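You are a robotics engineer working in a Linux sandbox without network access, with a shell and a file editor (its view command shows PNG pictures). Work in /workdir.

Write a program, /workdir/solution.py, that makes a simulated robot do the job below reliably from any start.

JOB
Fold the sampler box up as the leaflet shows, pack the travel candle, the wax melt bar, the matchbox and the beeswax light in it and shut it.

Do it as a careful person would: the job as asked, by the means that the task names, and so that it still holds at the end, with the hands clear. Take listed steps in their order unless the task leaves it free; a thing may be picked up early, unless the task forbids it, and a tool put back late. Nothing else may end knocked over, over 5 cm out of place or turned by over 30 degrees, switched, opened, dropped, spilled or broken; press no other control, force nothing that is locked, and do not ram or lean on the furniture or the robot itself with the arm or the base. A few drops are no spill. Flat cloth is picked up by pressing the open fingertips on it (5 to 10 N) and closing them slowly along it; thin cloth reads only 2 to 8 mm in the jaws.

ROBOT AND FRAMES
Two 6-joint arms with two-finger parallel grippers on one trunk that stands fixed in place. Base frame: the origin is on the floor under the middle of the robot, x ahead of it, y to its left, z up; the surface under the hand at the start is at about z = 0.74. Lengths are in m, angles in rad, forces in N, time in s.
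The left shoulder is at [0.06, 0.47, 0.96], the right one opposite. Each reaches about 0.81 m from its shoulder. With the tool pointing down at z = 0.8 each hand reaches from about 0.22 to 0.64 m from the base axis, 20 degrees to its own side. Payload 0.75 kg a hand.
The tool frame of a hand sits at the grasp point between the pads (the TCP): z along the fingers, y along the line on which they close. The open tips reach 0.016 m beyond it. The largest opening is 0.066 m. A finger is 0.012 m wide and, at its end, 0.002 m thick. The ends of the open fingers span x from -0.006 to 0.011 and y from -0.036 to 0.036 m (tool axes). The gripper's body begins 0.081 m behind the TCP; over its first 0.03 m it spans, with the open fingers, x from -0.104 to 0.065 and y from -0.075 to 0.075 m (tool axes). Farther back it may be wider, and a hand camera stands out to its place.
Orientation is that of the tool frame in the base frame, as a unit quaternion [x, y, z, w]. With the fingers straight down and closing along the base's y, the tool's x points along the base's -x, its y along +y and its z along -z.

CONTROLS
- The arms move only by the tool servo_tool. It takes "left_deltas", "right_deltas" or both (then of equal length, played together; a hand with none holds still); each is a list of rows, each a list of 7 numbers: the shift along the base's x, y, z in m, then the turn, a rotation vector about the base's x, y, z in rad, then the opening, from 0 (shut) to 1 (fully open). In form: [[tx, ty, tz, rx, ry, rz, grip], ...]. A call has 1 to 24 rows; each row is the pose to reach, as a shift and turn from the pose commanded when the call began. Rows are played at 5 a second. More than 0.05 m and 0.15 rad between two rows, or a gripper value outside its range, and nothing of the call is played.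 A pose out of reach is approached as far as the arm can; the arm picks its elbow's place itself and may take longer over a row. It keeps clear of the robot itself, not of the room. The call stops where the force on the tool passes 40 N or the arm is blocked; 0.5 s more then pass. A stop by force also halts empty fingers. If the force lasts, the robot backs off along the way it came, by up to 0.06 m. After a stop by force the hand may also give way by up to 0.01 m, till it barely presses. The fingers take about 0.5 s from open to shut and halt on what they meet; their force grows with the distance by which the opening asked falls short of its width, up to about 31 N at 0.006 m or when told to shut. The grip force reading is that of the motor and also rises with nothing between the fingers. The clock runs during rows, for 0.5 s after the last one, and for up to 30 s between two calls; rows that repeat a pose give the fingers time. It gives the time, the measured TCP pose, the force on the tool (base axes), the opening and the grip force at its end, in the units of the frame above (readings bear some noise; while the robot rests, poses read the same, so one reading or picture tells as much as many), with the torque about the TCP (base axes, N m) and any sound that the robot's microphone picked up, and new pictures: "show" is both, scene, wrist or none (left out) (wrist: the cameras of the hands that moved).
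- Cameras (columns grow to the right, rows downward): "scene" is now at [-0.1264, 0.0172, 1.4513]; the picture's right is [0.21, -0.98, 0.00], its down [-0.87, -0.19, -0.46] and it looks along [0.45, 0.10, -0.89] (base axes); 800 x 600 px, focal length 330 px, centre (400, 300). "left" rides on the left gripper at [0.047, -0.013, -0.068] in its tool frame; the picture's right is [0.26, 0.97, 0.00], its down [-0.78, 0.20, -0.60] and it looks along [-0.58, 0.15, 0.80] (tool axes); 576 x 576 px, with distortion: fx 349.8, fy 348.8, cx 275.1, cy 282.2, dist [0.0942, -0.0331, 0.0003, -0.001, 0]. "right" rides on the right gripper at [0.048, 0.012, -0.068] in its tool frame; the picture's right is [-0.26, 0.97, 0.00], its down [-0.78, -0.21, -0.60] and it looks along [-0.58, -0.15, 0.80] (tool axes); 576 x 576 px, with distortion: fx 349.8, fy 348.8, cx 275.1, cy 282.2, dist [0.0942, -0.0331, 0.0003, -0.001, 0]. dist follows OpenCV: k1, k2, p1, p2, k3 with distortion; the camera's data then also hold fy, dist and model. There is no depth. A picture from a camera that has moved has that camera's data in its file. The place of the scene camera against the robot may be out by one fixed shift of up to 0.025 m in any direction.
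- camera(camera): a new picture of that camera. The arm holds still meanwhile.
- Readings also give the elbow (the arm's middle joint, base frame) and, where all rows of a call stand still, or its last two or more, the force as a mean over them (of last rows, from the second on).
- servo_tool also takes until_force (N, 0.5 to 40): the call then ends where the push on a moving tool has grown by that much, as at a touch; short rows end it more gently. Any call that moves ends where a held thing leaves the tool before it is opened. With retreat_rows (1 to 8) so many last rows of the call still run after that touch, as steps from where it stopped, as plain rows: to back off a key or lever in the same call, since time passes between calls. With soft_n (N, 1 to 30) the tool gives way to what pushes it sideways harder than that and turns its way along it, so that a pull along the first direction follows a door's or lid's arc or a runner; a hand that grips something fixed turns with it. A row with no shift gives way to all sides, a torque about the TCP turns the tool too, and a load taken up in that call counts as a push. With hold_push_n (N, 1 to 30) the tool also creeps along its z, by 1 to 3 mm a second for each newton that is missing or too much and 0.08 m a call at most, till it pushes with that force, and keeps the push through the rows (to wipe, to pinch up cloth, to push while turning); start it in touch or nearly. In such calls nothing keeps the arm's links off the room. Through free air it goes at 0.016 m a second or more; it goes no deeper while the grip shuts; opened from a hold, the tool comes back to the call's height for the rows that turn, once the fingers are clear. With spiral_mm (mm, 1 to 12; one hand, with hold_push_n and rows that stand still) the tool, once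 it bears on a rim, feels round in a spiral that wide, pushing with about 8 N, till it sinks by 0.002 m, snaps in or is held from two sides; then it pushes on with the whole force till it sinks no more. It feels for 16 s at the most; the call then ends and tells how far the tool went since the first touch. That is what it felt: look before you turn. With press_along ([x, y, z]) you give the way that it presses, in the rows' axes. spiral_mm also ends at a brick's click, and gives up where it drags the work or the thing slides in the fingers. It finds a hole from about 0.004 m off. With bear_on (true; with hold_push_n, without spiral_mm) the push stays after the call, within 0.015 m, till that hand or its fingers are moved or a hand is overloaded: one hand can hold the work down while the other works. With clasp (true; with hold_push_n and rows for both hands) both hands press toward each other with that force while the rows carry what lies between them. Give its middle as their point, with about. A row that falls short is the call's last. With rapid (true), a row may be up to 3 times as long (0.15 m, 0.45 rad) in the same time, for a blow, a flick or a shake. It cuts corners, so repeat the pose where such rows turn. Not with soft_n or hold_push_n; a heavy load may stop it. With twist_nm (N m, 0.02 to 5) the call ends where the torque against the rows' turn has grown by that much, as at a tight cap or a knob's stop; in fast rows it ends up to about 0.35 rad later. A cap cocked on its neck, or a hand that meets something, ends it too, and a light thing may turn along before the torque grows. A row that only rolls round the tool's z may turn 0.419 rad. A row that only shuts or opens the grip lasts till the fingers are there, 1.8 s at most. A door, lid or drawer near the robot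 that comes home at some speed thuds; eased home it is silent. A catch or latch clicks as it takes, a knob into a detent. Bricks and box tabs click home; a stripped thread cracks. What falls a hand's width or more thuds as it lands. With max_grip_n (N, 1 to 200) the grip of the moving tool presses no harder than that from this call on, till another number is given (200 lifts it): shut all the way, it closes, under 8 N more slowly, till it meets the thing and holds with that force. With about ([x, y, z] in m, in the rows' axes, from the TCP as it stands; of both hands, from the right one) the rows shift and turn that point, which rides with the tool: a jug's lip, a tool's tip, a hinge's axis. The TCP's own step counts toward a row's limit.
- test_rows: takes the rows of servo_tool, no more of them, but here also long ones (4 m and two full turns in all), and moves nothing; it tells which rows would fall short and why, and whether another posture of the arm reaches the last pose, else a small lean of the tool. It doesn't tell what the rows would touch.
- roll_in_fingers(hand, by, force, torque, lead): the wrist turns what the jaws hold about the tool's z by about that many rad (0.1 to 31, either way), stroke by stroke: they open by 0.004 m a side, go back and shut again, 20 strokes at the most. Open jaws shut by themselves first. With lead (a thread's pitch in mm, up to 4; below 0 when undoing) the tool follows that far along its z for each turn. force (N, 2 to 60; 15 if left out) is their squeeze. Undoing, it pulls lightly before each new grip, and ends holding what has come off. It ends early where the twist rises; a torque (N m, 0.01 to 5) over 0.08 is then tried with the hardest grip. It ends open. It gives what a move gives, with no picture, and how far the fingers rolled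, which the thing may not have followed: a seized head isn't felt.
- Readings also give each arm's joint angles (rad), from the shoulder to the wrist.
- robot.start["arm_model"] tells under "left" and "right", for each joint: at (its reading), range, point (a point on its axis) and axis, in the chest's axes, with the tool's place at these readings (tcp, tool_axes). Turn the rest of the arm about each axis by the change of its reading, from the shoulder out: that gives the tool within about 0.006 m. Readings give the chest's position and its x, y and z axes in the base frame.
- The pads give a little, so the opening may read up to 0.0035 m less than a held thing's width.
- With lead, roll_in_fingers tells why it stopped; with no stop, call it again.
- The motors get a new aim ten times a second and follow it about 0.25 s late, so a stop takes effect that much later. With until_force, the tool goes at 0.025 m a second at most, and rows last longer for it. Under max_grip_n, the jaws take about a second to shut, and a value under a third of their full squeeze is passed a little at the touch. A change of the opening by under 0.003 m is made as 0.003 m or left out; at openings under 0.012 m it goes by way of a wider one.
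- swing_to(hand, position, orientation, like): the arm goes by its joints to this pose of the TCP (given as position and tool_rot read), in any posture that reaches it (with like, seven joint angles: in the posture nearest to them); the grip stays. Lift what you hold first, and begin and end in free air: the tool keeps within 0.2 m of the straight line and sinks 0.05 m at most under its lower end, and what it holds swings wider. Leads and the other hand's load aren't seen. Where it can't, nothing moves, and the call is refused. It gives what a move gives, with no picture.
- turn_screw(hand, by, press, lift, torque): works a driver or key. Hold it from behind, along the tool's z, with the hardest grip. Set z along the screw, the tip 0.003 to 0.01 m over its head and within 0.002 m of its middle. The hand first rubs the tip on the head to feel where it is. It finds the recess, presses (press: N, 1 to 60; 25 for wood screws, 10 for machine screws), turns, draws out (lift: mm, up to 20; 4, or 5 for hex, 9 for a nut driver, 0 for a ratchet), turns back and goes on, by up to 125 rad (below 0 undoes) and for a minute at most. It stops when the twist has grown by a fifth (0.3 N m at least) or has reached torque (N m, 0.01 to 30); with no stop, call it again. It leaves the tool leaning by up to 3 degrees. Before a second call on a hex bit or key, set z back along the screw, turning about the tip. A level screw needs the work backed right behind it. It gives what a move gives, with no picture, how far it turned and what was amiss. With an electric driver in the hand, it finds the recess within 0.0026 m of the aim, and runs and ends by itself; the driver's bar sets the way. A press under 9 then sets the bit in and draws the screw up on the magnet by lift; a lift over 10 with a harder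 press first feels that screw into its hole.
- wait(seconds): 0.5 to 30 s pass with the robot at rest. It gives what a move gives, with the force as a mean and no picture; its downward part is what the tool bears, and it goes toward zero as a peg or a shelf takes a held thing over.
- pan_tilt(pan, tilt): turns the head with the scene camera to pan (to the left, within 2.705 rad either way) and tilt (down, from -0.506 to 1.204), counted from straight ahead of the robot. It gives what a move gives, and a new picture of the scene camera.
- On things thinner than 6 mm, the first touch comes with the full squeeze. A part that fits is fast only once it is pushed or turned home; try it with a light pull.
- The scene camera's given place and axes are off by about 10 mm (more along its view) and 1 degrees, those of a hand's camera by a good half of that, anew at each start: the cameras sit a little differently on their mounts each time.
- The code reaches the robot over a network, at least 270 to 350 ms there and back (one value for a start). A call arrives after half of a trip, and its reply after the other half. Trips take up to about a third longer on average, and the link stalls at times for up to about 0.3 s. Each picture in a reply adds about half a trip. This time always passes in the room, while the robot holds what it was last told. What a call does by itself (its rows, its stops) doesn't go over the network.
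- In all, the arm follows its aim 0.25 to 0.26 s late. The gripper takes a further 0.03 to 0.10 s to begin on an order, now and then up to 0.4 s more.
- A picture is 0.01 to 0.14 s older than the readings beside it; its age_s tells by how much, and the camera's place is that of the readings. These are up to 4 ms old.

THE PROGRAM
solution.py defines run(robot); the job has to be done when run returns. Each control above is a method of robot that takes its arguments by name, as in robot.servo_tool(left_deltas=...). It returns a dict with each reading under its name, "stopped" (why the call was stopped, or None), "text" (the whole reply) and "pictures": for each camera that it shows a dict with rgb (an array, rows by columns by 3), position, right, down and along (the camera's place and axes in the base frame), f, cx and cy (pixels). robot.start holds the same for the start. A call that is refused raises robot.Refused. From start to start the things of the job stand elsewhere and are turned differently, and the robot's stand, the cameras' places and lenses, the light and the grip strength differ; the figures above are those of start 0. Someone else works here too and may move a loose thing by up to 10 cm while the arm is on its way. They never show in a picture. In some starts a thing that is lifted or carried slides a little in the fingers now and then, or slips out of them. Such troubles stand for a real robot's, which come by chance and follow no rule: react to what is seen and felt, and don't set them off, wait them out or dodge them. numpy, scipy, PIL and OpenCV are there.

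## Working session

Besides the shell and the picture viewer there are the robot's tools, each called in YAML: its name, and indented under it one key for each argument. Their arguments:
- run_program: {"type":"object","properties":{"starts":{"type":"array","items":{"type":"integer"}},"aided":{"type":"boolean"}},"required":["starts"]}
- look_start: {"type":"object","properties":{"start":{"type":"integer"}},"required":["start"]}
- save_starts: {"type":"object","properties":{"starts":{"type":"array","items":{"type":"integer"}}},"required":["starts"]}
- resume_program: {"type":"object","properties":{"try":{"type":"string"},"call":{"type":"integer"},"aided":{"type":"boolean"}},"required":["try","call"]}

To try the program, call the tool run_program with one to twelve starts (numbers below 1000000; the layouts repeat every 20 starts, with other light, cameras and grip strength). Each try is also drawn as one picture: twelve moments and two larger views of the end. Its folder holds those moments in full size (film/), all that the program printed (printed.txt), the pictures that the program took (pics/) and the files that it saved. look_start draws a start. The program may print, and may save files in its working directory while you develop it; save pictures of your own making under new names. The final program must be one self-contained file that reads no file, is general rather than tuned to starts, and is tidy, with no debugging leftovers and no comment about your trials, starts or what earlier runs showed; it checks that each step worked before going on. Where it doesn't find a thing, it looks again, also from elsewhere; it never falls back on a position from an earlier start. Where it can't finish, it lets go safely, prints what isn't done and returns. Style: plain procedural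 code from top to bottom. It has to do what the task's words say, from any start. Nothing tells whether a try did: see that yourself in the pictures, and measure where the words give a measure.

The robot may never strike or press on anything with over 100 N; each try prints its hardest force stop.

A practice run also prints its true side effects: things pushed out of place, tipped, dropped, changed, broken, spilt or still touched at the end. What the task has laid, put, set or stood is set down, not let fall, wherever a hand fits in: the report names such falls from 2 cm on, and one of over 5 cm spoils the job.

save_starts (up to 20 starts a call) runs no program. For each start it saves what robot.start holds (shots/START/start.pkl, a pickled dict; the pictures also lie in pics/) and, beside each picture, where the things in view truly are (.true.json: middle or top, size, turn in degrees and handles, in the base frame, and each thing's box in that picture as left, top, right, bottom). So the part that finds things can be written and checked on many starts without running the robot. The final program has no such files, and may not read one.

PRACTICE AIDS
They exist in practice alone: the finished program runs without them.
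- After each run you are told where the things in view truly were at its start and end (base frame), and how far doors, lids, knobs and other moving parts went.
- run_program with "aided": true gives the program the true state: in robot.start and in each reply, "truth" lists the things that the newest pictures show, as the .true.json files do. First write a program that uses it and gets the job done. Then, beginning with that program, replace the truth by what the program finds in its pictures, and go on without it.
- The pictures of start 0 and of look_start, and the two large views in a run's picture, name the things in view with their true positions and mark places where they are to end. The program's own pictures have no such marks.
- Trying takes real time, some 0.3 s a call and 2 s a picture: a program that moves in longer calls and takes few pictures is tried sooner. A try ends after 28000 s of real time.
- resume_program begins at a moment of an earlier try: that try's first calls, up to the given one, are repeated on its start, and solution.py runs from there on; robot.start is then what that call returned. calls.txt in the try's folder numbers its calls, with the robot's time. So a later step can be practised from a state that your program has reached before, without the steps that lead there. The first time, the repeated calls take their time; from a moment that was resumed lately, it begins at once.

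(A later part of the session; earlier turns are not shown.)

```bash
cd /workdir; cat dev/act.py
```

```text
from vis import *

# ---------------------------------------------------------------- moves in the box frame

X, Y = np.array([1.0, 0.0, 0.0]), np.array([0.0, 1.0, 0.0])


def slant(toward_x, toward_y, camera_side):
    """Tool orientation with the fingers pointing down, leaning by so many degrees toward x and y."""
    return tool([np.tan(np.radians(toward_x)), np.tan(np.radians(toward_y)), -1], camera_side)


def lean(heading, degrees):
    """Tool orientation with both fingertips level, leaning toward a heading (degrees from x) and the camera on the other side."""
    way = np.array([np.cos(np.radians(heading)), np.sin(np.radians(heading)), 0])
    return tool(polar(way, degrees - 90), -way)


def tip_corners(opening):
    half = opening * OPENING / 2
    return np.array([(x, s * y, 0.016) for x in (-0.002, 0.0079) for y in (half, half + 0.0021) for s in (1, -1)])


def at(point, R, opening=0.0, lead=None):
    """Tool pose with the fingertips over a point of the box frame and their lowest corner at its height.

    With lead, the low corner that lies farthest that way takes the place of the tips' middle."""
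    corners = tip_corners(opening) @ R.T
    offset = corners.mean(0) if lead is None else corners[(corners @ (lead - UP)).argmax()].copy()
    offset[2] = corners[:, 2].min()
    origin, axes = box_frame()
    return origin + axes @ (point - offset), axes @ R


def spot(name, point, angles):
    """Where a point of the flat blank lies in the box frame once the hinges are turned."""
    origin, axes = box_frame()
    R, t = fold({**S["angles"], **angles})
    return (R[NAMES.index(name)] @ point + t[NAMES.index(name)] - origin) @ axes


def outward(name):
    """The way from a panel's hinge to its free edge in the flat blank."""
    return np.cross(UP, PANELS[name]["axis"])


def polar(out, degrees):
    a = np.radians(degrees)
    return out * np.cos(a) + UP * np.sin(a)


def swing(hand, a, b):
    """Poses on the straight way from a to b, with the wrist rolling the way that its range allows."""
    def upright(z):
        return rot(np.cross(-UP, z) / np.sinc(np.arccos(min(1.0, -z[2])) / np.pi))

    def heading(p, R):
        inward, x = shoulder(hand) - p, upright(R[:, 2]).T @ R[:, 0]
        bearing = np.arctan2(-inward[1], -inward[0]) + np.pi
        return bearing + wrap(np.arctan2(x[1], x[0]) - bearing)

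    first, last, path = heading(*a), heading(*b), []
    n = 1 + int(max(np.linalg.norm(b[0] - a[0]) / 0.03, np.hypot(last - first, np.linalg.norm(b[1][:, 2] - a[1][:, 2])) / 0.12))
    for k in np.arange(1, n + 1) / n:
        R = upright(unit(a[1][:, 2] + k * (b[1][:, 2] - a[1][:, 2]))) @ rot((first + k * (last - first) - np.pi) * UP) @ DOWN
        path.append((a[0] + k * (b[0] - a[0]), R))
    return path


def travel(hand, where, opening=None, height=0.11):
    """Go to a pose by way of a height that clears the card."""
    start = goal(hand)
    over_start, over_end = [(np.r_[p[:2], max(p[2], TABLE + height)], R) for p, R in (start, where[:2])]
    rise = between(start, over_start) if over_start[0][2] - start[0][2] > 1e-3 else []
    rest = swing(hand, over_start, over_end) + (between(over_end, where) if over_end[0][2] - where[0][2] > 1e-3 else [])
    return drive({hand: rise + [point + (S["grip"][hand] if opening is None else opening,) for point in rest]})


def push(hand, stroke, tag="", **options):
    """Play poses, each with the force (box frame) that the hand is to exert there; a holding hand pushes back."""
    axes = box_frame()[1]
    paths = {hand: [pushing(hand, where, axes @ force) for where, force in stroke]}
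    for other, (held, down) in S["holding"].items():
        paths[other] = []
        for where, force in stroke:
            back = -0.65 * axes @ (force * [1, 1, 0])
            paths[other].append(pushing(other, held, back - down * UP, np.cross(where[0] - held[0], back) * UP))
    done = drive(paths, touch=True, show=S.get("show") if tag else None, **options)
    if tag:
        for hand in paths: S["rep"](hand, tag)
    return done


def hold(hand, point, R, force=14.0, opening=1.0):
    """Press a flat panel on the table with the fingertips."""
    travel(hand, at(point + 0.06 * UP, R, opening), opening)
    look(hand)
    place(hand, at(point + 0.004 * UP, R, opening))
    push(hand, [(at(point, R, opening), 0 * UP), (at(point, R, opening), -force * UP)])
    S["holding"] = {hand: (at(point, R, opening), force)}


def let_go():
    holding, S["holding"] = S["holding"], {}
    for hand in holding:
        drive({hand: [pose(hand), (pose(hand)[0] + 0.03 * UP, pose(hand)[1])]})


def withdraw(hand, way):
    """Take the push off a hand and draw it away (box frame)."""
    p, R = pose(hand)
    push(hand, [((p + box_frame()[1] @ way * share, R), 0 * UP) for share in (0, 0.4, 1)])
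    anchor(hand, S["side"][hand])


def press_on(hand, where, force, rounds=2, tag=""):
    """Send the tool beyond a pose by what it fell short of it."""
    axes = box_frame()[1]
    for _ in range(rounds):
        short = (where[0] - pose(hand)[0]) @ axes
        if np.linalg.norm(short) < 0.002:
            break
        force = force + np.clip(250 * short, -2, 2)
        push(hand, [(where, force)], tag)


def pad(point, R, opening, out):
    """Tool pose with the low corner of the outer finger's pad at a point of the box frame."""
    way = np.sign(R[:, 1] @ out) * R[:, 1]
    corner = R @ [0.0079 if R[2, 0] < 0 else -0.002, 0, 0.016] + way * opening * OPENING / 2
    origin, axes = box_frame()
    return origin + axes @ (point - corner), axes @ R, opening


def pry(hand, name, edge, R, end, over=20.0, narrow=0.5, squeeze=6.5):
    """Crease flat card: press a fingertip against a panel's cut edge and carry the edge up briskly by friction.

    End gives the angles that the hinges are to reach."""
    out, start = outward(name), {hinge: S["angles"].get(hinge, 0.0) for hinge in end}
    height = spot(name, edge, {})[2]

    def tip(share, gap=0.0, above=0.0):
        angles = {hinge: start[hinge] + share * (end[hinge] - start[hinge]) for hinge in end}
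        slope = sum(angles.values())
        turned = np.interp(slope, (12, 50), (0, over))
        bite = np.interp(slope, (55, 90), (np.clip(height, 0, 0.008), 0.016))
        point = spot(name, edge, angles) - bite * polar(out, 82 + turned) + gap * out + above * UP
        where = pad(point, turn(PANELS[name]["axis"], turned) @ R, np.interp(slope, (40, 70), (1, narrow)), out)
        return where, -np.interp(slope, (32, 70), (squeeze, 2)) * out

    down = 6 * UP * (height < 0.008)
    travel(hand, tip(0, 0.007, 0.02)[0][:2], 1, 0.11)
    place(hand, tip(0, 0.007, 0.004)[0][:2])
    stroke = [(tip(0, 0.007)[0], 0 * UP)]
    stroke += [(tip(0, gap)[0], -share * squeeze * out - down) for gap, share in ((0.007, 0), (0.004, 0.2), (0, 0.6), (0, 1))]
    push(hand, stroke, "in")
    if down.any():
        p, R1 = pose(hand)
        error = (p + tip_corners(1) @ R1.T)[:, 2].min() - TABLE
        print("   z error %.1f" % (error * 1000))
        S["shift"][hand] = S["shift"][hand] - np.clip(error, -0.004, 0.004) * UP
    rows = 2 + int(np.linalg.norm(spot(name, edge, end) - spot(name, edge, {})) / 0.012)
    stroke = [(tip(0)[0], -squeeze * out - 0.4 * down)] + [tip(share) for share in np.linspace(0, 1, rows + 1)[1:] ** 1.4]
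    push(hand, stroke, "pried")
    withdraw(hand, 0.05 * UP + 0.015 * out)


def sweep(hand, name, edge, R, end, press=2.0, dwell=6.0):
    """Push a lifted panel over with the shut fingers and keep it there till the crease has set."""
    out, start = outward(name), S["angles"][name]
    face = 111.5 - np.degrees(np.arctan2(-R[:, 2] @ out, -R[2, 2]))

    def tip(angle, gap=0.0):
        point = spot(name, edge, {name: angle}) - np.interp(angle, (60, 100), (0.016, 0.01)) * polar(out, max(angle, face)) + gap * out
        return at(np.r_[point[:2], max(point[2], 0.002)], R, 0, -out)

    travel(hand, tip(start, 0.012), 0, 0.08)
    place(hand, tip(start, 0.005), 0.002)
    stroke = [(tip(angle), 1.5 * k * polar(out, angle + 90)) for k, angle in zip(np.linspace(0, 1, 12), np.linspace(start, end, 12))]
    push(hand, stroke + [(tip(end), stroke[-1][1] - k * press * UP) for k in (0.3, 0.6, 1)], "swept")
    call("wait", seconds=dwell)
    S["note"]("dwelt")
    push(hand, [(tip(end), 0 * UP), (tip(end - 15), 0 * UP)])
    withdraw(hand, 0.06 * polar(out, 55))


def swing_ear(hand, name, end, flip=1, side=89.0, gap=0.0, dwell=3.0):
    """Take an ear of a raised side loosely between the fingers and turn it inward about its hinge."""
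    s, start = name[1], S["angles"].get(name, 0.0)
    along = -1 if name[0] == "front ear" else 1

    def fork(angle, wall, height=0.0):
        R, t = [part[NAMES.index(name)] for part in fold({**S["angles"], name: angle, ("side", s): wall})]
        return R @ [s * (0.126 + height), along * (EAR_Y + 0.04), CARD / 2] + t, tool(-s * R[:, 0], flip * along * R[:, 1])

    rest, narrow = S["angles"]["side", s], gap / OPENING
    travel(hand, fork(start, rest, 0.035), 0.4, 0.085)
    place(hand, fork(start, rest, 0.03), 0.0015)
    drive({hand: [fork(start, rest, 0.015), fork(start, rest), fork(start, rest) + (narrow,), fork(start, side), fork(start, side)]}, touch=True, max_grip_n=10)
    for part in np.array_split(np.linspace(start, end, 21), 3):
        push(hand, [(fork(angle, side), 0 * UP) for angle in part], "ear")
    call("wait", seconds=dwell)
    back = 0.6 * end - 2
    push(hand, [(fork(angle, side), 0 * UP) for angle in np.linspace(end, back, 6)])
    drive({hand: [fork(back, side) + (0.3,)] * 3 + [fork(back, side, 0.025), fork(back, side, 0.05)]}, max_grip_n=200)


def drag(hand, point, R, target, force=6.0):
    """Slide the blank under the open fingertips to a place on the table."""
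    travel(hand, at(point + 0.05 * UP, R, 1), 1)
    place(hand, at(point + 0.004 * UP, R, 1))
    push(hand, [(at(point, R, 1), 0 * UP), (at(point, R, 1), -force * UP), (at(point, R, 1), -force * UP)])
    (p0, R0), start = pose(hand), S["box"].copy()
    lever = p0[:2] - start[:2]
    change = np.r_[target[:2] - start[:2], (target[2] - start[2] + np.pi) % (2 * np.pi) - np.pi]
    sent = np.zeros(3)
    for _ in range(4):
        path = []
        for k in np.linspace(0, 1, 3 + int(np.abs(change * [1, 1, 0.2]).max() / 0.012))[1:]:
            S["box"] = start + sent + k * change
            path.append(pushing(hand, at(point, R, 1), -force * UP))
        sent = sent + change
        drive({hand: path}, touch=True)
        p1, R1 = pose(hand)
        yaw = rotvec(R1 @ R0.T)[2]
        S["box"] = np.r_[p1[:2] - rot([0, 0, yaw])[:2, :2] @ lever, start[2] + yaw]
        change = np.r_[target[:2] - S["box"][:2], (target[2] - S["box"][2] + np.pi) % (2 * np.pi) - np.pi]
        if np.abs(change * [1, 1, 0.2]).max() < 0.005:
            break
    drive({hand: [pose(hand), (pose(hand)[0] + 0.03 * UP, pose(hand)[1])]})


def raise_front(hand):
    """Push the lifted strip upright with the shut fingers and fold its end over the ears."""
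    front, top = S["angles"]["front"], S["angles"].get("top", 0.0) + S["angles"].get("inner", 0.0)

    def behind(reach, front, top, inner=0.0, gap=0.002):
        point = spot("inner", np.array([0, -0.1376 - reach, -gap]), {"front": front, "top": top, "inner": inner})
        return pad(point, slant(0, np.interp(front + top, (90, 170), (50, 15)), S["near"] * X), 0, -Y)

    travel(hand, behind(0.055, front, top, gap=0.025)[:2], 0)
    place(hand, behind(0.04, front, top, gap=0.018)[:2], 0.002)
    stroke = [(behind(0.028, front, top, gap=0.012), 0 * UP)]
    for share in np.linspace(0, 1, 8):
        angles = front + share * (90 - front), top + min(8, 40 * share)
        stroke.append((behind(0.026 - 0.01 * share, *angles), 2.5 * polar(-Y, sum(angles) + 90)))
    push(hand, stroke, "stood")
    push(hand, [(behind(np.interp(angle, (30, 90), (0.016, 0.022)), 90, angle), 2 * Y + 3 * polar(Y, -angle)) for angle in np.linspace(top + 8, 90, 6)], "top")
    push(hand, [(behind(0.024 + 0.00025 * inner, 90, 97, inner), 2.5 * Y - 5 * UP) for inner in (5, 15, 25, 35, 45)], "inner")
    call("wait", seconds=3)
    withdraw(hand, 0.06 * UP)


def roll(hand):
    """Hold the front wall up with one finger and bring the inner wall down against the ears with the other."""
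    start = S["angles"]["front"]

    def behind(front, gap=0.0):
        return pad(spot("front", np.array([0, 0.015 - WALL_TOP, -gap]), {"front": front}), slant(0, 50, S["near"] * X), 1, -Y)

    def astride(lean_by, y, z):
        angle = np.radians(lean_by)
        width = (y + 0.083) / np.cos(angle) if lean_by >= 0 else (y + 0.083) * np.cos(angle) + (z - 0.051) * np.sin(angle)
        return pad(np.array([0, y, z]), slant(0, lean_by, S["near"] * X), width / OPENING, Y)

    travel(hand, behind(start, 0.015)[:2], 1)
    place(hand, behind(start, 0.008)[:2], 0.002)
    push(hand, [(behind(front), 4 * k * Y) for k, front in zip(np.linspace(0, 1, 7), np.linspace(start, 90, 7))], "raised")
    for keys, force in (([(42, -40, 66), (33, -37, 54), (24, -36, 43)], 3 * Y - UP), ([(14, -39, 32), (4, -46, 22), (-3, -54, 16)], 3 * Y - 2 * UP), ([(-6, -61, 15), (-6, -68, 15)], Y + UP),
                 ([(-6, -75, 16)] * 3, UP * 2), ([(-6, -80, 16)] * 4, UP * 2), ([(-6, -74, 14)] * 3, -6 * UP)):
        push(hand, [(astride(lean_by, y / 1000, z / 1000), force) for lean_by, y, z in keys], "roll")


def fork(name, point, angles, camera_side, back=0.0):
    """Tool pose with a point of a panel between the pads and the fingers pointing at its hinge."""
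    R, t = [part[NAMES.index(name)] for part in fold({**S["angles"], **angles})]
    out = outward(name)
    return R @ (point + back * out + CARD / 2 * UP) + t, tool(-R @ out, box_frame()[1] @ camera_side)


def clamp(hand, name, point, camera_side, tilt=0.0, force=0.0):
    """Grip a standing wall from above, leaning along it, and bear down on it."""
    p, R = fork(name, point, {}, camera_side)
    R = turn(R[:, 1], tilt) @ R
    travel(hand, (p + 0.045 * UP, R), 0.5)
    place(hand, (p + 0.036 * UP, R), 0.0015)
    drive({hand: [(p + z * UP, R) for z in (0.02, 0.01, 0)]})
    set_grip(hand, 0, 5, max_grip_n=22)
    if force:
        push(hand, [((p, R), -share * force * UP) for share in (0, 0.5, 1)])
        S["holding"] = {hand: ((p, R), force)}


def unclamp(hand):
    S["holding"] = {}
    p, R = pose(hand)
    drive({hand: [(p, R)] + [(p, R, 0.45)] * 3 + [(p + z * UP, R) for z in (0.02, 0.045)]}, max_grip_n=200)


def carry(hand, name, point, camera_side, target):
    """Grip a standing wall from above and slide the box to a place on the table."""
    clamp(hand, name, point, camera_side)
    start, path = S["box"].copy(), []
    change = np.r_[target[:2] - start[:2], wrap(target[2] - start[2])]
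    for k in np.linspace(0, 1, 3 + int(np.abs(change * [1, 1, 0.2]).max() / 0.012))[1:]:
        S["box"] = start + k * change
        path.append(fork(name, point, {}, camera_side))
    drive({hand: path})
    unclamp(hand)


def lift_lid(hand, end=38.0):
    """Take the lid by its flap and bend the back wall up, pulling so that the lid stays straight."""
    def grip(angle, back=0.0):
        return fork("flap", np.array([0, 0.308, 0]), {"back": angle}, S["near"] * X, back)

    start = S["angles"].get("back", 0.0)
    travel(hand, grip(start, 0.04), 0.5)
    place(hand, grip(start, 0.034), 0.0015)
    drive({hand: [grip(start, 0.02), grip(start, 0.01), grip(start)]})
    set_grip(hand, 0, 5, max_grip_n=15)
    push(hand, [(grip(angle), min(4.0, angle / 2) * polar(Y, angle)) for angle in np.linspace(start, end, 12)], "lifted")
    call("wait", seconds=3)
    rest = 0.6 * end
    push(hand, [(grip(angle), 0 * UP) for angle in np.linspace(end, rest, 6)], "eased")
    drive({hand: [grip(rest) + (0.5,)] * 3 + [grip(rest, 0.025), grip(rest, 0.05)]}, max_grip_n=200)


def lid_tip(angle, gap=0.0):
    """Pose of the shut fingers behind the lid's end, for the sum of the back wall's and the lid's angles."""
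    angles = {"back": min(angle, 89.0), "lid": max(angle - 89.0, 0.0)}
    R = slant(0, np.interp(angle, (70, 170), (-55, -20)), Y)
    face = 110.0 - np.degrees(np.arctan2(-R[1, 2], -R[2, 2]))
    point = spot("lid", np.array([0, FLAP_Y, 0]), angles) - np.interp(angle, (40, 170), (0.035, 0.025)) * polar(Y, max(angle, face)) + gap * Y
    return at(point, R, 0, -Y)
```

```bash
cd /workdir; cat dev/vis.py; cat dev/ex.py; cat dev/dbg.py
```

```text
from core import *

# ---------------------------------------------------------------- cameras

def project(view, points):
    """Pixels of points, for a view with its position p and axes R."""
    local = (np.asarray(points, float) - view["p"]) @ view["R"]
    depth = np.maximum(local[..., 2], 1e-3)
    x, y = local[..., 0] / depth, local[..., 1] / depth
    k1, k2, p1, p2, k3 = view["dist"]
    r2 = np.minimum(x * x + y * y, 1.8)
    gain = 1 + r2 * (k1 + r2 * (k2 + r2 * k3))
    x, y = x * gain + 2 * p1 * x * y + p2 * (r2 + 2 * x * x), y * gain + p1 * (r2 + 2 * y * y) + 2 * p2 * x * y
    return np.stack([x, y], -1) * view["focal"] + view["centre"]


def make_view(picture):
    rgb = cv2.GaussianBlur(picture["rgb"].astype(np.float32), (0, 0), 0.7)
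    soft = cv2.GaussianBlur(rgb, (0, 0), 0.7)
    return dict(rgb=picture["rgb"], light=np.log(rgb.mean(2) + 12), grey=rgb.mean(2),
                warm=(soft[..., 0] - soft[..., 2]) / (soft[..., 0] + soft[..., 2] + 16),
                p=np.array(picture["position"], float), R=camera_axes(picture),
                focal=np.array([picture["f"], picture.get("fy", picture["f"])]), centre=np.array([picture["cx"], picture["cy"]]),
                dist=np.array(picture.get("dist", np.zeros(5)), float))


def sample(image, pixels, outside=0.0):
    return map_coordinates(image, [pixels[..., 1], pixels[..., 0]], order=1, cval=outside)


def normals(view, points, along, outward):
    """Pixels of edge points and the edges' outward normals in the picture."""
    pixels = project(view, points)
    tangent = project(view, points + 5e-4 * along) - pixels
    normal = unit(np.c_[tangent[:, 1], -tangent[:, 0]] + 1e-9)
    away = project(view, points + 5e-4 * outward) - pixels
    return pixels, normal * np.where((normal * away).sum(1) < 0, -1.0, 1.0)[:, None]


def peak(score, offsets, reach):
    """Offset and height of each row's best peak, nearer ones preferred."""
    rows = np.arange(len(score))
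    best = np.clip((score * np.exp(-(offsets / (1.3 * reach)) ** 2)).argmax(1), 2, len(offsets) - 3)
    height = score[rows, best]
    weight = np.stack([np.maximum(score[rows, best + k] - 0.5 * height, 0) for k in range(-2, 3)], 1) + 1e-9
    return offsets[best] + 0.5 * (weight @ np.arange(-2, 3)) / weight.sum(1), height


def finger_outline(width):
    """Points, directions and outward hints along the silhouette of both fingertips, in tool axes."""
    rows = []
    for sign in (1, -1):
        y = width * 500
        for a, b, n in (([7.9, y + 2.1, 16], [13.2, y + 11.95, -9], 14), ([7.9, y, 16], [-2, y, 16], 7),
                        ([-2, y, 16], [-10.3, y + 2.1, -9], 14)):
            a, b = np.array(a) * [1, sign, 1], np.array(b) * [1, sign, 1]
            for point in np.linspace(a, b, n + 2)[1:-1]:
                rows.append(np.r_[point / 1000, unit(b - a), unit(point - [3, sign * (y + 3), 4])])
    rows = np.array(rows)
    return rows[:, :3], rows[:, 3:6], rows[:, 6:]


def fit_mount(view, width):
    """The camera's place on the hand, from the fingertips in its picture (view in tool axes)."""
    points, along, outward = finger_outline(width)

    def moved(x):
        return dict(view, p=view["p"] + x[3:], R=rot(x[:3]) @ view["R"])

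    def contrast(pixels, normal, gap):
        inner, outer = sample(view["light"], pixels - gap * normal), sample(view["light"], pixels + gap * normal)
        return np.clip(outer - inner, -0.2, 0.6) * (inner < np.log(110))

    grid = np.stack(np.meshgrid(*[np.arange(-0.018, 0.0181, 0.0012)] * 3), -1).reshape(-1, 3)
    pixels, normal = normals(view, points, along, outward)
    votes = contrast(project(view, points[None, ::2] - grid[:, None]), normal[::2], 4).sum(1)
    x = np.r_[0, 0, 0, grid[votes.argmax()]]
    for reach in (6, 4, 3, 2):
        pixels, normal = normals(moved(x), points, along, outward)
        offsets = np.arange(-reach - 1, reach + 1.1, 0.5)
        line = pixels[:, None] + normal[:, None] * offsets[:, None]
        offset, height = peak(sample(view["grey"], line + normal[:, None]) - sample(view["grey"], line - normal[:, None]), offsets, reach)
        found, good = pixels + normal * offset[:, None], height > 8
        result = least_squares(lambda x: np.r_[((project(moved(x), points) - found) * normal).sum(1)[good], x[:3] / 0.015],
                               x, loss="soft_l1", f_scale=0.5, x_scale=0.01)
        x = result.x
    agree = (np.abs(result.fun[:-3]) < 0.7).sum() / len(points)
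    return (moved(x)["p"], moved(x)["R"]), agree


def block(near, far):
    """Points along the edges of a block between two rectangles, each given as x from, x to, y from, y to and z in mm."""
    ends = [[(x0, y0, z), (x1, y0, z), (x1, y1, z), (x0, y1, z)] for x0, x1, y0, y1, z in (near, far)]
    return np.linspace(*np.array(ends) / 1000, 10).reshape(-1, 3)


FINGER = [block((-2, 7.9, 0, 2.1, 16), (-26, 22, 5, 28, -50)), block((-24, 24, 4, 25, -44), (-30, 30, 4, 25, -56)),
          block((-30, 30, 4, 25, -56), (-22, 22, 3, 24, -81))]
PALM = [block((-26, 26, -76, 76, -81), (-26, 26, -76, 76, -108)), block((-48, 28, -28, 28, -92), (-48, 28, -28, 28, -200)),
        block((26, 65, -24, 24, -76), (26, 65, -24, 24, -102)), block((-130, -48, -22, 22, -100), (-130, -48, -22, 22, -148))]


def arm_parts(hand, fingers_only=False):
    """Convex pieces that cover an arm, as points in the base frame."""
    q, half = joints(hand), S["reply"][hand + "_width"] / 2
    p, R = true_pose(hand, q)
    parts = [(points + [0, half, 0]) * [1, s, 1] for points in FINGER for s in (1, -1)]
    parts = [p + points @ R.T for points in parts + ([] if fingers_only else PALM)]
    shoulder, elbow, wrist = forward(hand, q)[2][[1, 2, 4]]
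    cube = block((-40, 40, -40, 40, -40), (-40, 40, -40, 40, 40))
    return parts + ([] if fingers_only else [np.vstack([cube + a, cube + b]) for a, b in ((shoulder, elbow), (elbow, wrist))])


def hand_view(hand, fresh=True):
    """A picture of a hand's camera, placed by the calibrated mount and pose."""
    if fresh:
        call("camera", camera=hand)
    view = make_view(S["reply"]["pictures"][hand])
    given_p, given_R = S["given"][hand]
    if hand not in S["mount"]:
        mount, agree = fit_mount(dict(view, p=given_p, R=given_R), S["reply"][hand + "_width"])
        if agree < 0.8:
            raise Failed(f"the {hand} camera does not show the fingertips clearly")
        S["mount"][hand] = mount
    R = view["R"] @ given_R.T
    p, R = view["p"] - R @ given_p + S["shift"][hand], S["twist"][hand] @ R
    view.update(p=p + R @ S["mount"][hand][0], R=R @ S["mount"][hand][1], tcp=p)
    return view


# ---------------------------------------------------------------- the box

# The box frame lies on the table under the middle of the bottom: y points to the lid, z up.
CARD = 0.0028
SIDE_X, WALL_Y, EAR_Y, WALL_TOP, LID_Y, FLAP_Y, WING_X = 0.0864, 0.0815, 0.0782, 0.1308, 0.1306, 0.2835, 0.0821
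SIDE_HEIGHT, WALL_WIDTH = 0.0496, 0.0068


def make_panels():
    """Each panel's parent, hinge point, hinge axis and outline in the flat blank (parents first)."""
    def mirrored(half):
        return half + [(-x, y) for x, y in half[::-1]]

    panels = {
        "bottom": (None, (0, 0), (1, 0), mirrored([(86.4, -81.5), (86.4, 81.5)])),
        "front": ("bottom", (0, -81.5), (-1, 0), mirrored([(88.2, -130.8), (88.2, -85.5), (86.4, -81.5)])),
        "top": ("front", (0, -130.8), (-1, 0), mirrored([(86, -137.6), (88.2, -130.8)])),
        "inner": ("top", (0, -137.6), (-1, 0), mirrored([(30.1, -185.8), (32.1, -188.8), (63.3, -188.8), (65.3, -185.8),
                                                       (81.2, -185.8), (84.2, -137.6)])),
        "back": ("bottom", (0, 81.5), (1, 0), mirrored([(86.7, 81.5), (86.7, 130.6)])),
        "lid": ("back", (0, 130.6), (1, 0), mirrored([(82.1, 130.6), (82.1, 283.5)])),
        "flap": ("lid", (0, 283.5), (1, 0), mirrored([(77.8, 283.5), (65.7, 324.9)])),
    }
    for s in (1, -1):
        for name, parent, point, axis, outline in (
                ("side", "bottom", (86.4, 0), (0, -s), [(86.4, -78.2), (136, -78.2), (136, 78.2), (86.4, 78.2)]),
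                ("front ear", ("side", s), (0, -78.2), (-1, 0), [(90.1, -139.4), (123.9, -139.4), (134.1, -119.4), (134.1, -78.2), (90.1, -78.2)]),
                ("back ear", ("side", s), (0, 78.2), (1, 0), [(90.1, 78.2), (134.1, 78.2), (134.1, 114.6), (124, 134.5), (90.1, 134.5)]),
                ("wing", "lid", (82.1, 0), (0, -s), [(82.1, 136), (90, 138.2), (96, 141.9), (106.8, 152.7), (115.8, 166.9), (123.3, 182.2),
                                                     (123.3, 261.3), (82.1, 277.8)])):
            panels[name, s] = (parent, (s * point[0], point[1]), axis, [(s * x, y) for x, y in outline][::s])
    return {name: dict(parent=parent, point=np.r_[np.array(point) / 1000, CARD / 2], axis=np.r_[axis, 0.0], outline=np.array(outline) / 1000)
            for name, (parent, point, axis, outline) in panels.items()}


PANELS = make_panels()
NAMES = list(PANELS)


def make_edges():
    """Points along all panel edges: panel, the panel whose hinge the edge is (or -1), place, direction."""
    slots = [np.array([(s * 29.3, -78.2), (s * 29.3, -73.6), (s * 66.1, -73.6), (s * 66.1, -78.2)][::s]) / 1000 for s in (1, -1)]
    rows = []
    for index, name in enumerate(NAMES):
        hinges = [k for k, other in enumerate(NAMES) if k and (other == name or PANELS[other]["parent"] == name)]
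        for outline in [PANELS[name]["outline"]] + (slots if name == "bottom" else []):
            for a, b in zip(outline, np.roll(outline, -1, 0)):
                n = max(1, int(np.linalg.norm(b - a) / 0.003))
                for k in range(n):
                    point = a + (b - a) * (k + 0.5) / n
                    on = [h for h in hinges if abs(np.cross(PANELS[NAMES[h]]["axis"], np.r_[point, 0] - PANELS[NAMES[h]]["point"])[2]) < 2e-4]
                    rows.append((index, on[0] if on else -1, *point, CARD / 2, *unit(b - a), 0))
    rows = np.array(rows)
    return rows[:, 0].astype(int), rows[:, 1].astype(int), rows[:, 2:5], rows[:, 5:8]


EDGES = make_edges()


def box_frame():
    x, y, yaw = S["box"]
    return np.array([x, y, TABLE]), rot([0, 0, yaw])


def fold(angles):
    """Rotation and shift of every panel from the flat blank into the base frame."""
    origin, axes = box_frame()
    frames = {None: (axes, origin)}
    for name, panel in PANELS.items():
        R, t = frames[panel["parent"]]
        step = rot(panel["axis"] * np.radians(angles.get(name, 0.0)))
        frames[name] = (R @ step, t + R @ (panel["point"] - step @ panel["point"]))
    return np.array([frames[name][0] for name in NAMES]), np.array([frames[name][1] for name in NAMES])


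def hidden(eye, points, own, frames):
    """Which points lie behind another panel."""
    covered = np.zeros(len(points), bool)
    for index, name in enumerate(NAMES):
        a, b = (eye - frames[1][index]) @ frames[0][index], (points - frames[1][index]) @ frames[0][index]
        face = CARD if a[2] > CARD / 2 else 0.0
        k = (face - a[2]) / (b[:, 2] - a[2] + 1e-12)
        hit = a[:2] + k[:, None] * (b[:, :2] - a[:2])
        outline = cv2.convexHull(PANELS[name]["outline"].astype(np.float32))[:, 0]
        sides = unit(np.roll(outline, -1, 0) - outline)
        depth = (sides[:, 0] * (hit[:, 1:] - outline[:, 1]) - sides[:, 1] * (hit[:, :1] - outline[:, 0])).min(1)
        covered |= (own != index) & (k > 0) & (np.abs(b[:, 2] - face) > 0.001) & (k < 1) & (depth > -0.001)
    return covered


def visible_edges(view, angles):
    """The edges that a view should show: panel, place on the flat blank, pixel, normal, and whether a dark cut face lies beside."""
    panel, hinge, flat, along = EDGES
    frames = fold(angles)
    R, t = frames[0][panel], frames[1][panel]
    outward = np.cross(along, UP)
    sight = np.einsum("nij,ni->nj", R, view["p"] - t) - flat
    face = np.sign(sight[:, 2])
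    bend = np.where(hinge < 0, 0.0, np.array([angles.get(name, 0.0) for name in NAMES])[hinge])
    inset = np.where(face > 0, np.tan(np.radians(np.clip(bend, 0, 110)) / 2), 0) * CARD / 2
    flat = flat + UP * (face * CARD / 2)[:, None] - outward * inset[:, None]
    points = np.einsum("nij,nj->ni", R, flat) + t
    pixels, normal = normals(view, points, np.einsum("nij,nj->ni", R, along), np.einsum("nij,nj->ni", R, outward))
    distance = np.linalg.norm(sight, axis=1)
    cut = (hinge < 0) & ((sight * outward).sum(1) / distance ** 2 * CARD * view["focal"][0] > 0.8)
    size = np.array(view["grey"].shape[::-1])
    keep = ((hinge < 0) | (bend > 25)) & (np.abs(sight[:, 2]) > 0.1 * distance) & np.all((pixels > 4) & (pixels < size - 5), 1)
    keep &= ((points - view["p"]) @ view["R"][:, 2] > 0.02) & ~hidden(view["p"], points, panel, frames)
    return panel[keep], flat[keep], pixels[keep], normal[keep], cut[keep], hinge[keep] >= 0


def edge_score(view, pixels, normal, cut, gap=1.0):
    """How much the picture looks like the end of a card face at these pixels."""
    inner, outer = pixels - gap * normal, pixels + gap * normal
    step = sample(view["light"], inner, 4.5) - sample(view["light"], outer, 4.5)
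    warm = sample(view["warm"], pixels - (gap + 1) * normal)
    score = np.where(cut, step, np.abs(step)) + 3 * np.maximum(warm - sample(view["warm"], outer + normal), 0)
    return score * (warm > view["card"]) * (sample(view["arm"], outer, 1.0) < 0.5)


def mark_arms(view, own=None):
    """Note where the robot covers the picture, and how warm the card's colour is at least."""
    mask = np.zeros(view["grey"].shape, np.uint8)
    for hand in HANDS:
        for points in arm_parts(hand, hand == own):
            depth = (points - view["p"]) @ view["R"][:, 2]
            if (depth > 0.006).sum() > 2:
                outline = cv2.convexHull(np.clip(project(view, points[depth > 0.006]), -9000, 9000).astype(np.int32))
                cv2.fillConvexPoly(mask, outline, 1)
                margin = 4 if hand == own else 3 + 0.008 * view["focal"][0] / max(depth.mean(), 0.08)
                cv2.polylines(mask, [outline], True, 1, int(2 * margin))
    view["arm"] = mask.astype(np.float32)
    warm = view["warm"][(mask == 0) & (view["grey"] > 50)]
    view["card"] = 0.35 * np.percentile(warm, 90) + 0.65 * min(0.03, np.percentile(warm, 10)) if len(warm) else 0.1


def corrected(view, x):
    """A view turned about its tool and shifted."""
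    pivot, R = view.get("tcp", view["p"]), rot(x[:3])
    return dict(view, p=pivot + x[3:6] + R @ (view["p"] - pivot), R=R @ view["R"])


def fit_box(view, known, free, start, slack, reaches, ignore=()):
    """Fit the view's pose and some hinge angles to the card's edges.

    Returns the correction of the view (turn about the tool, shift), the angles and the share of edges found."""
    prior = np.r_[0.01, 0.01, 0.01 + 3 * slack[1], slack[1], slack[1], slack[0], [10.0] * len(free)]

    def unpack(x):
        return corrected(view, x), {**known, **{name: known.get(name, 0.0) + change for name, change in zip(free, x[6:])}}

    x = np.r_[start[:6], np.zeros(len(free))]
    for reach in reaches:
        panel, flat, pixels, normal, cut, crease = visible_edges(*unpack(x))
        if len(panel) < 12:
            return x, dict(known), 0.0, {}
        offsets = np.arange(-reach - 1, reach + 1.1, 0.5)
        score = edge_score(view, pixels[:, None] + normal[:, None] * offsets[:, None], normal[:, None], cut[:, None])
        offset, height = peak(score, offsets, reach)
        found = pixels + normal * offset[:, None]
        weight = np.clip((height - 0.05) / 0.15, 0, 1) * np.where(crease, 0.4, 1.0) * ~np.isin(panel, ignore)

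        def misfit(x):
            moved, angles = unpack(x)
            R, t = fold(angles)
            return ((project(moved, np.einsum("nij,nj->ni", R[panel], flat) + t[panel]) - found) * normal).sum(1)

        for _ in range(4):
            error = misfit(x)
            jac = np.stack([(misfit(x + d) - error) / 0.01 for d in np.diag(prior) * 0.01], 1)
            w = weight / (1 + (error / (0.3 * reach)) ** 2) / (0.6 * reach) ** 2
            x = x - prior * np.linalg.solve(jac.T @ (jac * w[:, None]) + np.eye(len(x)), jac.T @ (w * error) + x / prior)
    clear = (sample(view["arm"], pixels) < 0.5) & ~crease & ~np.isin(panel, ignore)
    hit = clear & (weight > 0) & (np.abs(misfit(x)) < 1.2)
    seen = {name: (int(hit[panel == k].sum()), int(clear[panel == k].sum())) for k, name in enumerate(NAMES)}
    view["fit"] = (pixels, hit, clear)
    return x, unpack(x)[1], hit.sum() / max(clear.sum(), 20), seen


def family(names):
    """Indices of these panels and of all that hang on them."""
    found = []
    for index, name in enumerate(NAMES):
        if name in names or (index and NAMES.index(PANELS[name]["parent"]) in found):
            found.append(index)
    return found


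def scan_angle(view, angles, name, low, high):
    """The angle of one hinge that explains the picture best."""
    members, tried, votes = family([name]), np.arange(low, high + 0.1, 2.0), []
    for angle in tried:
        panel, _, pixels, normal, cut, crease = visible_edges(view, {**angles, name: angle})
        use = np.isin(panel, members) & ~crease & (sample(view["arm"], pixels) < 0.5)
        line = pixels[use, None] + normal[use, None] * np.arange(-2.0, 2.1)[:, None]
        score = edge_score(view, line, normal[use, None], cut[use, None]).max(1, initial=0)
        votes.append((np.clip((score - 0.05) / 0.15, 0, 1) - 0.35).sum())
    return tried[np.argmax(votes)]


def look(hand, unknown=None, free=(), fresh=True, first=False, still=False):
    """Look at the box with a hand's camera and correct the box's place, its angles and the hand's pose.

    Unknown gives the range to search for hinges that may stand anywhere; free names those that are roughly known."""
    view, unknown = hand_view(hand, fresh), unknown or {}
    mark_arms(view, hand)
    slack, reaches = ((0.015, 0.015), (30, 22, 15, 10, 6, 4, 3, 2)) if first else ((0.004, 0.01), (24, 16, 10, 6, 4, 3, 2))
    x, angles, share, seen = fit_box(view, S["angles"], (), np.zeros(6), slack, reaches, family(unknown))
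    for name, (low, high) in unknown.items():
        angles[name] = scan_angle(corrected(view, x), angles, name, low, high)
    free = list(unknown) + list(free)
    if free:
        x, angles, share, seen = fit_box(view, angles, free, x, slack, (8, 5, 3, 2))
    S["debug"](hand, view, x, angles, share, seen, free)
    if share < 0.4:
        return None
    S["angles"] = angles
    twist, move_by = x[:3].copy(), x[3:6].copy()
    if not (first or still):
        centre = S["box"][:2] - view["tcp"][:2] - move_by[:2]
        S["box"] = np.r_[view["tcp"][:2] + rot([0, 0, -twist[2]])[:2, :2] @ centre, S["box"][2] - twist[2]]
        twist[2], move_by[:2] = 0, 0
    S["shift"][hand] = S["shift"][hand] + move_by
    S["twist"][hand] = rot(twist) @ S["twist"][hand]
    return seen
from dbg import *
from act import *
def W(p): o,B=box_frame(); return o+B@np.asarray(p,float)
def V(*a): return np.array(a,float)/1000
def note(tag,*a):
    if tag=='dwelt' and tag not in S.get('quiet',()): call('camera',camera='scene')
    if tag not in S.get('quiet',()): print(f"#{S['calls']} {tag}",*a,tstr() if tag not in('down','squeezed') else '')
def dev(): S.update(debug=debug,rep=rep,note=note,show='wrist')
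def setup(robot):
    begin(robot); dev(); S['angles']={}; S['box']=true_box(); S['miss']={}
    yaw=S['box'][2]
    S['front']='left' if np.cos(yaw)<0 else 'right'; S['back']='right' if S['front']=='left' else 'left'; S['near']=1 if np.cos(yaw)<0 else -1
    f,b=S['front'],S['back']
    drive({f:[p+(1,) for p in between(goal(f),at(V(0,-190,145),slant(0,0,-Y)))],b:[p+(1,) for p in between(goal(b),at(V(0,200,145),slant(0,0,Y)))]})
    call('pan_tilt',pan=0.0,tilt=1.0)
    look(f,first=True); look(b,first=True)
    return f,b,S['near']
def resume(robot,run,tag):
    restore(robot,run,tag); dev(); return S['front'],S['back'],S['near']
def park(*hands,z=130):
    for h in hands:
        k=1 if h=='left' else -1; travel(h,(np.array([0.41,0.27*k,TABLE+z/1000+0.016]),slant(0,-10*k,Y*k)),1)
def own(h): return 1 if h==S['back'] else -1
def peek(tag=''):
    call('camera',camera='scene'); print('  ',tag,tstr())
def sync():
    call('camera',camera='scene'); S['angles'].update({**S.get('shown',{}),**true_angles()})
def guarded(fn):
    import traceback
    def run(robot):
        try: fn(robot)
        except Exception as e: print('ERR',repr(e),[f'{t.name}:{t.lineno}' for t in traceback.extract_tb(e.__traceback__)][1:6])
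        save('z')
    return run
def cheat_move(h,name,to):
    call('camera',camera='scene'); t=truth()[name]; c=np.array(t['centre']); R=slant(0,0,[-1,0,0]) if 0 else box_frame()[1]@slant(0,-10*own(h),Y*own(h))
    travel(h,(c+[0,0,0.05],R),1); place(h,(np.r_[c[:2],TABLE+0.021],R),0.002); set_grip(h,0,5); anchor(h,S['side'][h])
    travel(h,(np.r_[to,TABLE+0.022],R),None,0.06); set_grip(h,1,4); shift(h,[0,0,0.06])
def tlook(h,**k):
    call('camera',camera='scene'); A=true_angles(); call('camera',camera=h); A.update(true_angles()); S['angles'].update(A)
    return look(h,fresh=False,**k)
import pickle, os, glob, copy
from vis import *
def short(n): return n if isinstance(n,str) else n[0].replace('front ','f').replace('back ','b')+('+' if n[1]>0 else '-')
TRUE={'front':'front wall','top':'wall top','inner':'inner wall','back':'back wall','lid':'lid','flap':'lid flap'}
for s,w in ((1,'right'),(-1,'left')):
    TRUE.update({('side',s):w+' side',('front ear',s):w+' front ear',('back ear',s):w+' back ear',('wing',s):w+' lid wing'})
def fm(v,n=1): return '('+' '.join(f'{a:.{n}f}' for a in v)+')'
def truth():
    return {x['name'].replace('sampler box ',''):x for x in S['reply'].get('truth',[])}
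def true_angles():
    t=truth(); A={k:t[v]['now'] for k,v in TRUE.items() if v in t}
    if 'top' not in A and 'inner' in A and 'front' in A and 'sampler box' in t:
        keep=S['box']; S['box']=true_box(); c=np.array(t['inner wall']['centre']); ts=np.arange(-5,160,1.0); k=NAMES.index('inner')
        e=[np.linalg.norm((lambda R,T:R[k]@[0,-0.1617,CARD/2]+T[k])(*fold({**A,'top':a}))-c) for a in ts]; S['box']=keep; A['top']=ts[np.argmin(e)]
    return A
def true_box():
    t=truth().get('sampler box')
    return t and np.r_[t['centre'][:2],np.radians(t['yaw'])]
def tstr():
    t=truth()
    if not t: return ''
    b=t.get('sampler box',dict(centre=[0,0,0.741],yaw=0,tilt=0))
    return 'TRUE '+' '.join(f'{short(k)}={v:.0f}' for k,v in true_angles().items() if abs(v)>1.5 and (k not in S.get('shown',{}) or abs(S['shown'][k]-v)>1.5))+(S.setdefault('shown',{}).update(true_angles()) or '')+f" box={fm(np.array(b['centre'])*1000-[0,0,741],0)} {b['yaw']:.0f}"+(f" tilt={b['tilt']}" if b['tilt'] else '')
def debug(hand,view,x,angles,share,seen,free):
    print(f"#{S['calls']} look {hand[0]} {share:.2f} rot={fm(np.degrees(x[:3]))} d={fm(x[3:6]*1000)}",
          ' '.join(f'{short(k)}={angles[k]:.0f}{list(seen.get(k,()))}' for k in free),tstr())
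    im=(255*(view['rgb'][:,:,::-1]/255.)**0.8).astype(np.uint8).copy()
    cv2.drawContours(im,cv2.findContours(view['arm'].astype(np.uint8),cv2.RETR_LIST,cv2.CHAIN_APPROX_NONE)[0],-1,(255,0,255),1)
    if 'fit' in view:
        for u,h,c in zip(*view['fit']): cv2.circle(im,tuple(u.round().astype(int)),1,(0,200,0) if h else (0,0,255) if c else (255,128,0),-1)
    cv2.imwrite(f"fit{S['calls']:03d}{hand[0]}.jpg",im)
    keep={k:v for k,v in view.items() if k in('rgb','p','R','focal','centre','dist','tcp')}; keep['arm']=view['arm'].astype(np.uint8); keep['card']=view['card']
    os.makedirs('views',exist_ok=True)
    pickle.dump((keep,dict(S['angles']),S['box'].copy(),free,true_angles(),true_box()),open(f"views/{S['calls']:03d}{hand[0]}.pkl",'wb'))
def inbox(p):
    o,B=box_frame(); return fm((p-o)@B*1000)
def rep(h,tag=''):
    if tag in S.get("quiet",()) or (h in S['holding'] and not S.get('loud')): return
    r=S['reply']; p,R=pose(h); g=goal(h)
    tip=p+R@S.get('off',{}).get(h,[0.003,0,0.016])
    print(f"#{S['calls']} {tag} {h[0]} tip={inbox(tip)} miss={fm(S['miss'].get(h,np.zeros(3))@box_frame()[1]*1000)} F={fm(np.array(r[h+'_contact_force'])@box_frame()[1],0)} w={r[h+'_width']*1000:.1f}",
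          [l for l in r['text'].split('\n') if not l.startswith(('left_','right_','chest','head','time')) and 'joints allow' not in l and not l.startswith('stop')] or '', tstr() if h not in S['holding'] and S.get('show') else '')
def save(tag):
    pickle.dump({k:v for k,v in S.items() if k not in('robot','reply','debug','rep','note')},open(f"state_{tag}.pkl",'wb'))
    print(f"== saved {tag} at call {S['calls']} t={S['reply']['time']}")
def restore(robot,run,tag):
    S.update(pickle.load(open(glob.glob(f'/workdir/runs/{run}*')[0]+f'/state_{tag}.pkl','rb')))
    S.update(robot=robot,reply=robot.start,debug=debug); S.setdefault('holding',{})
```

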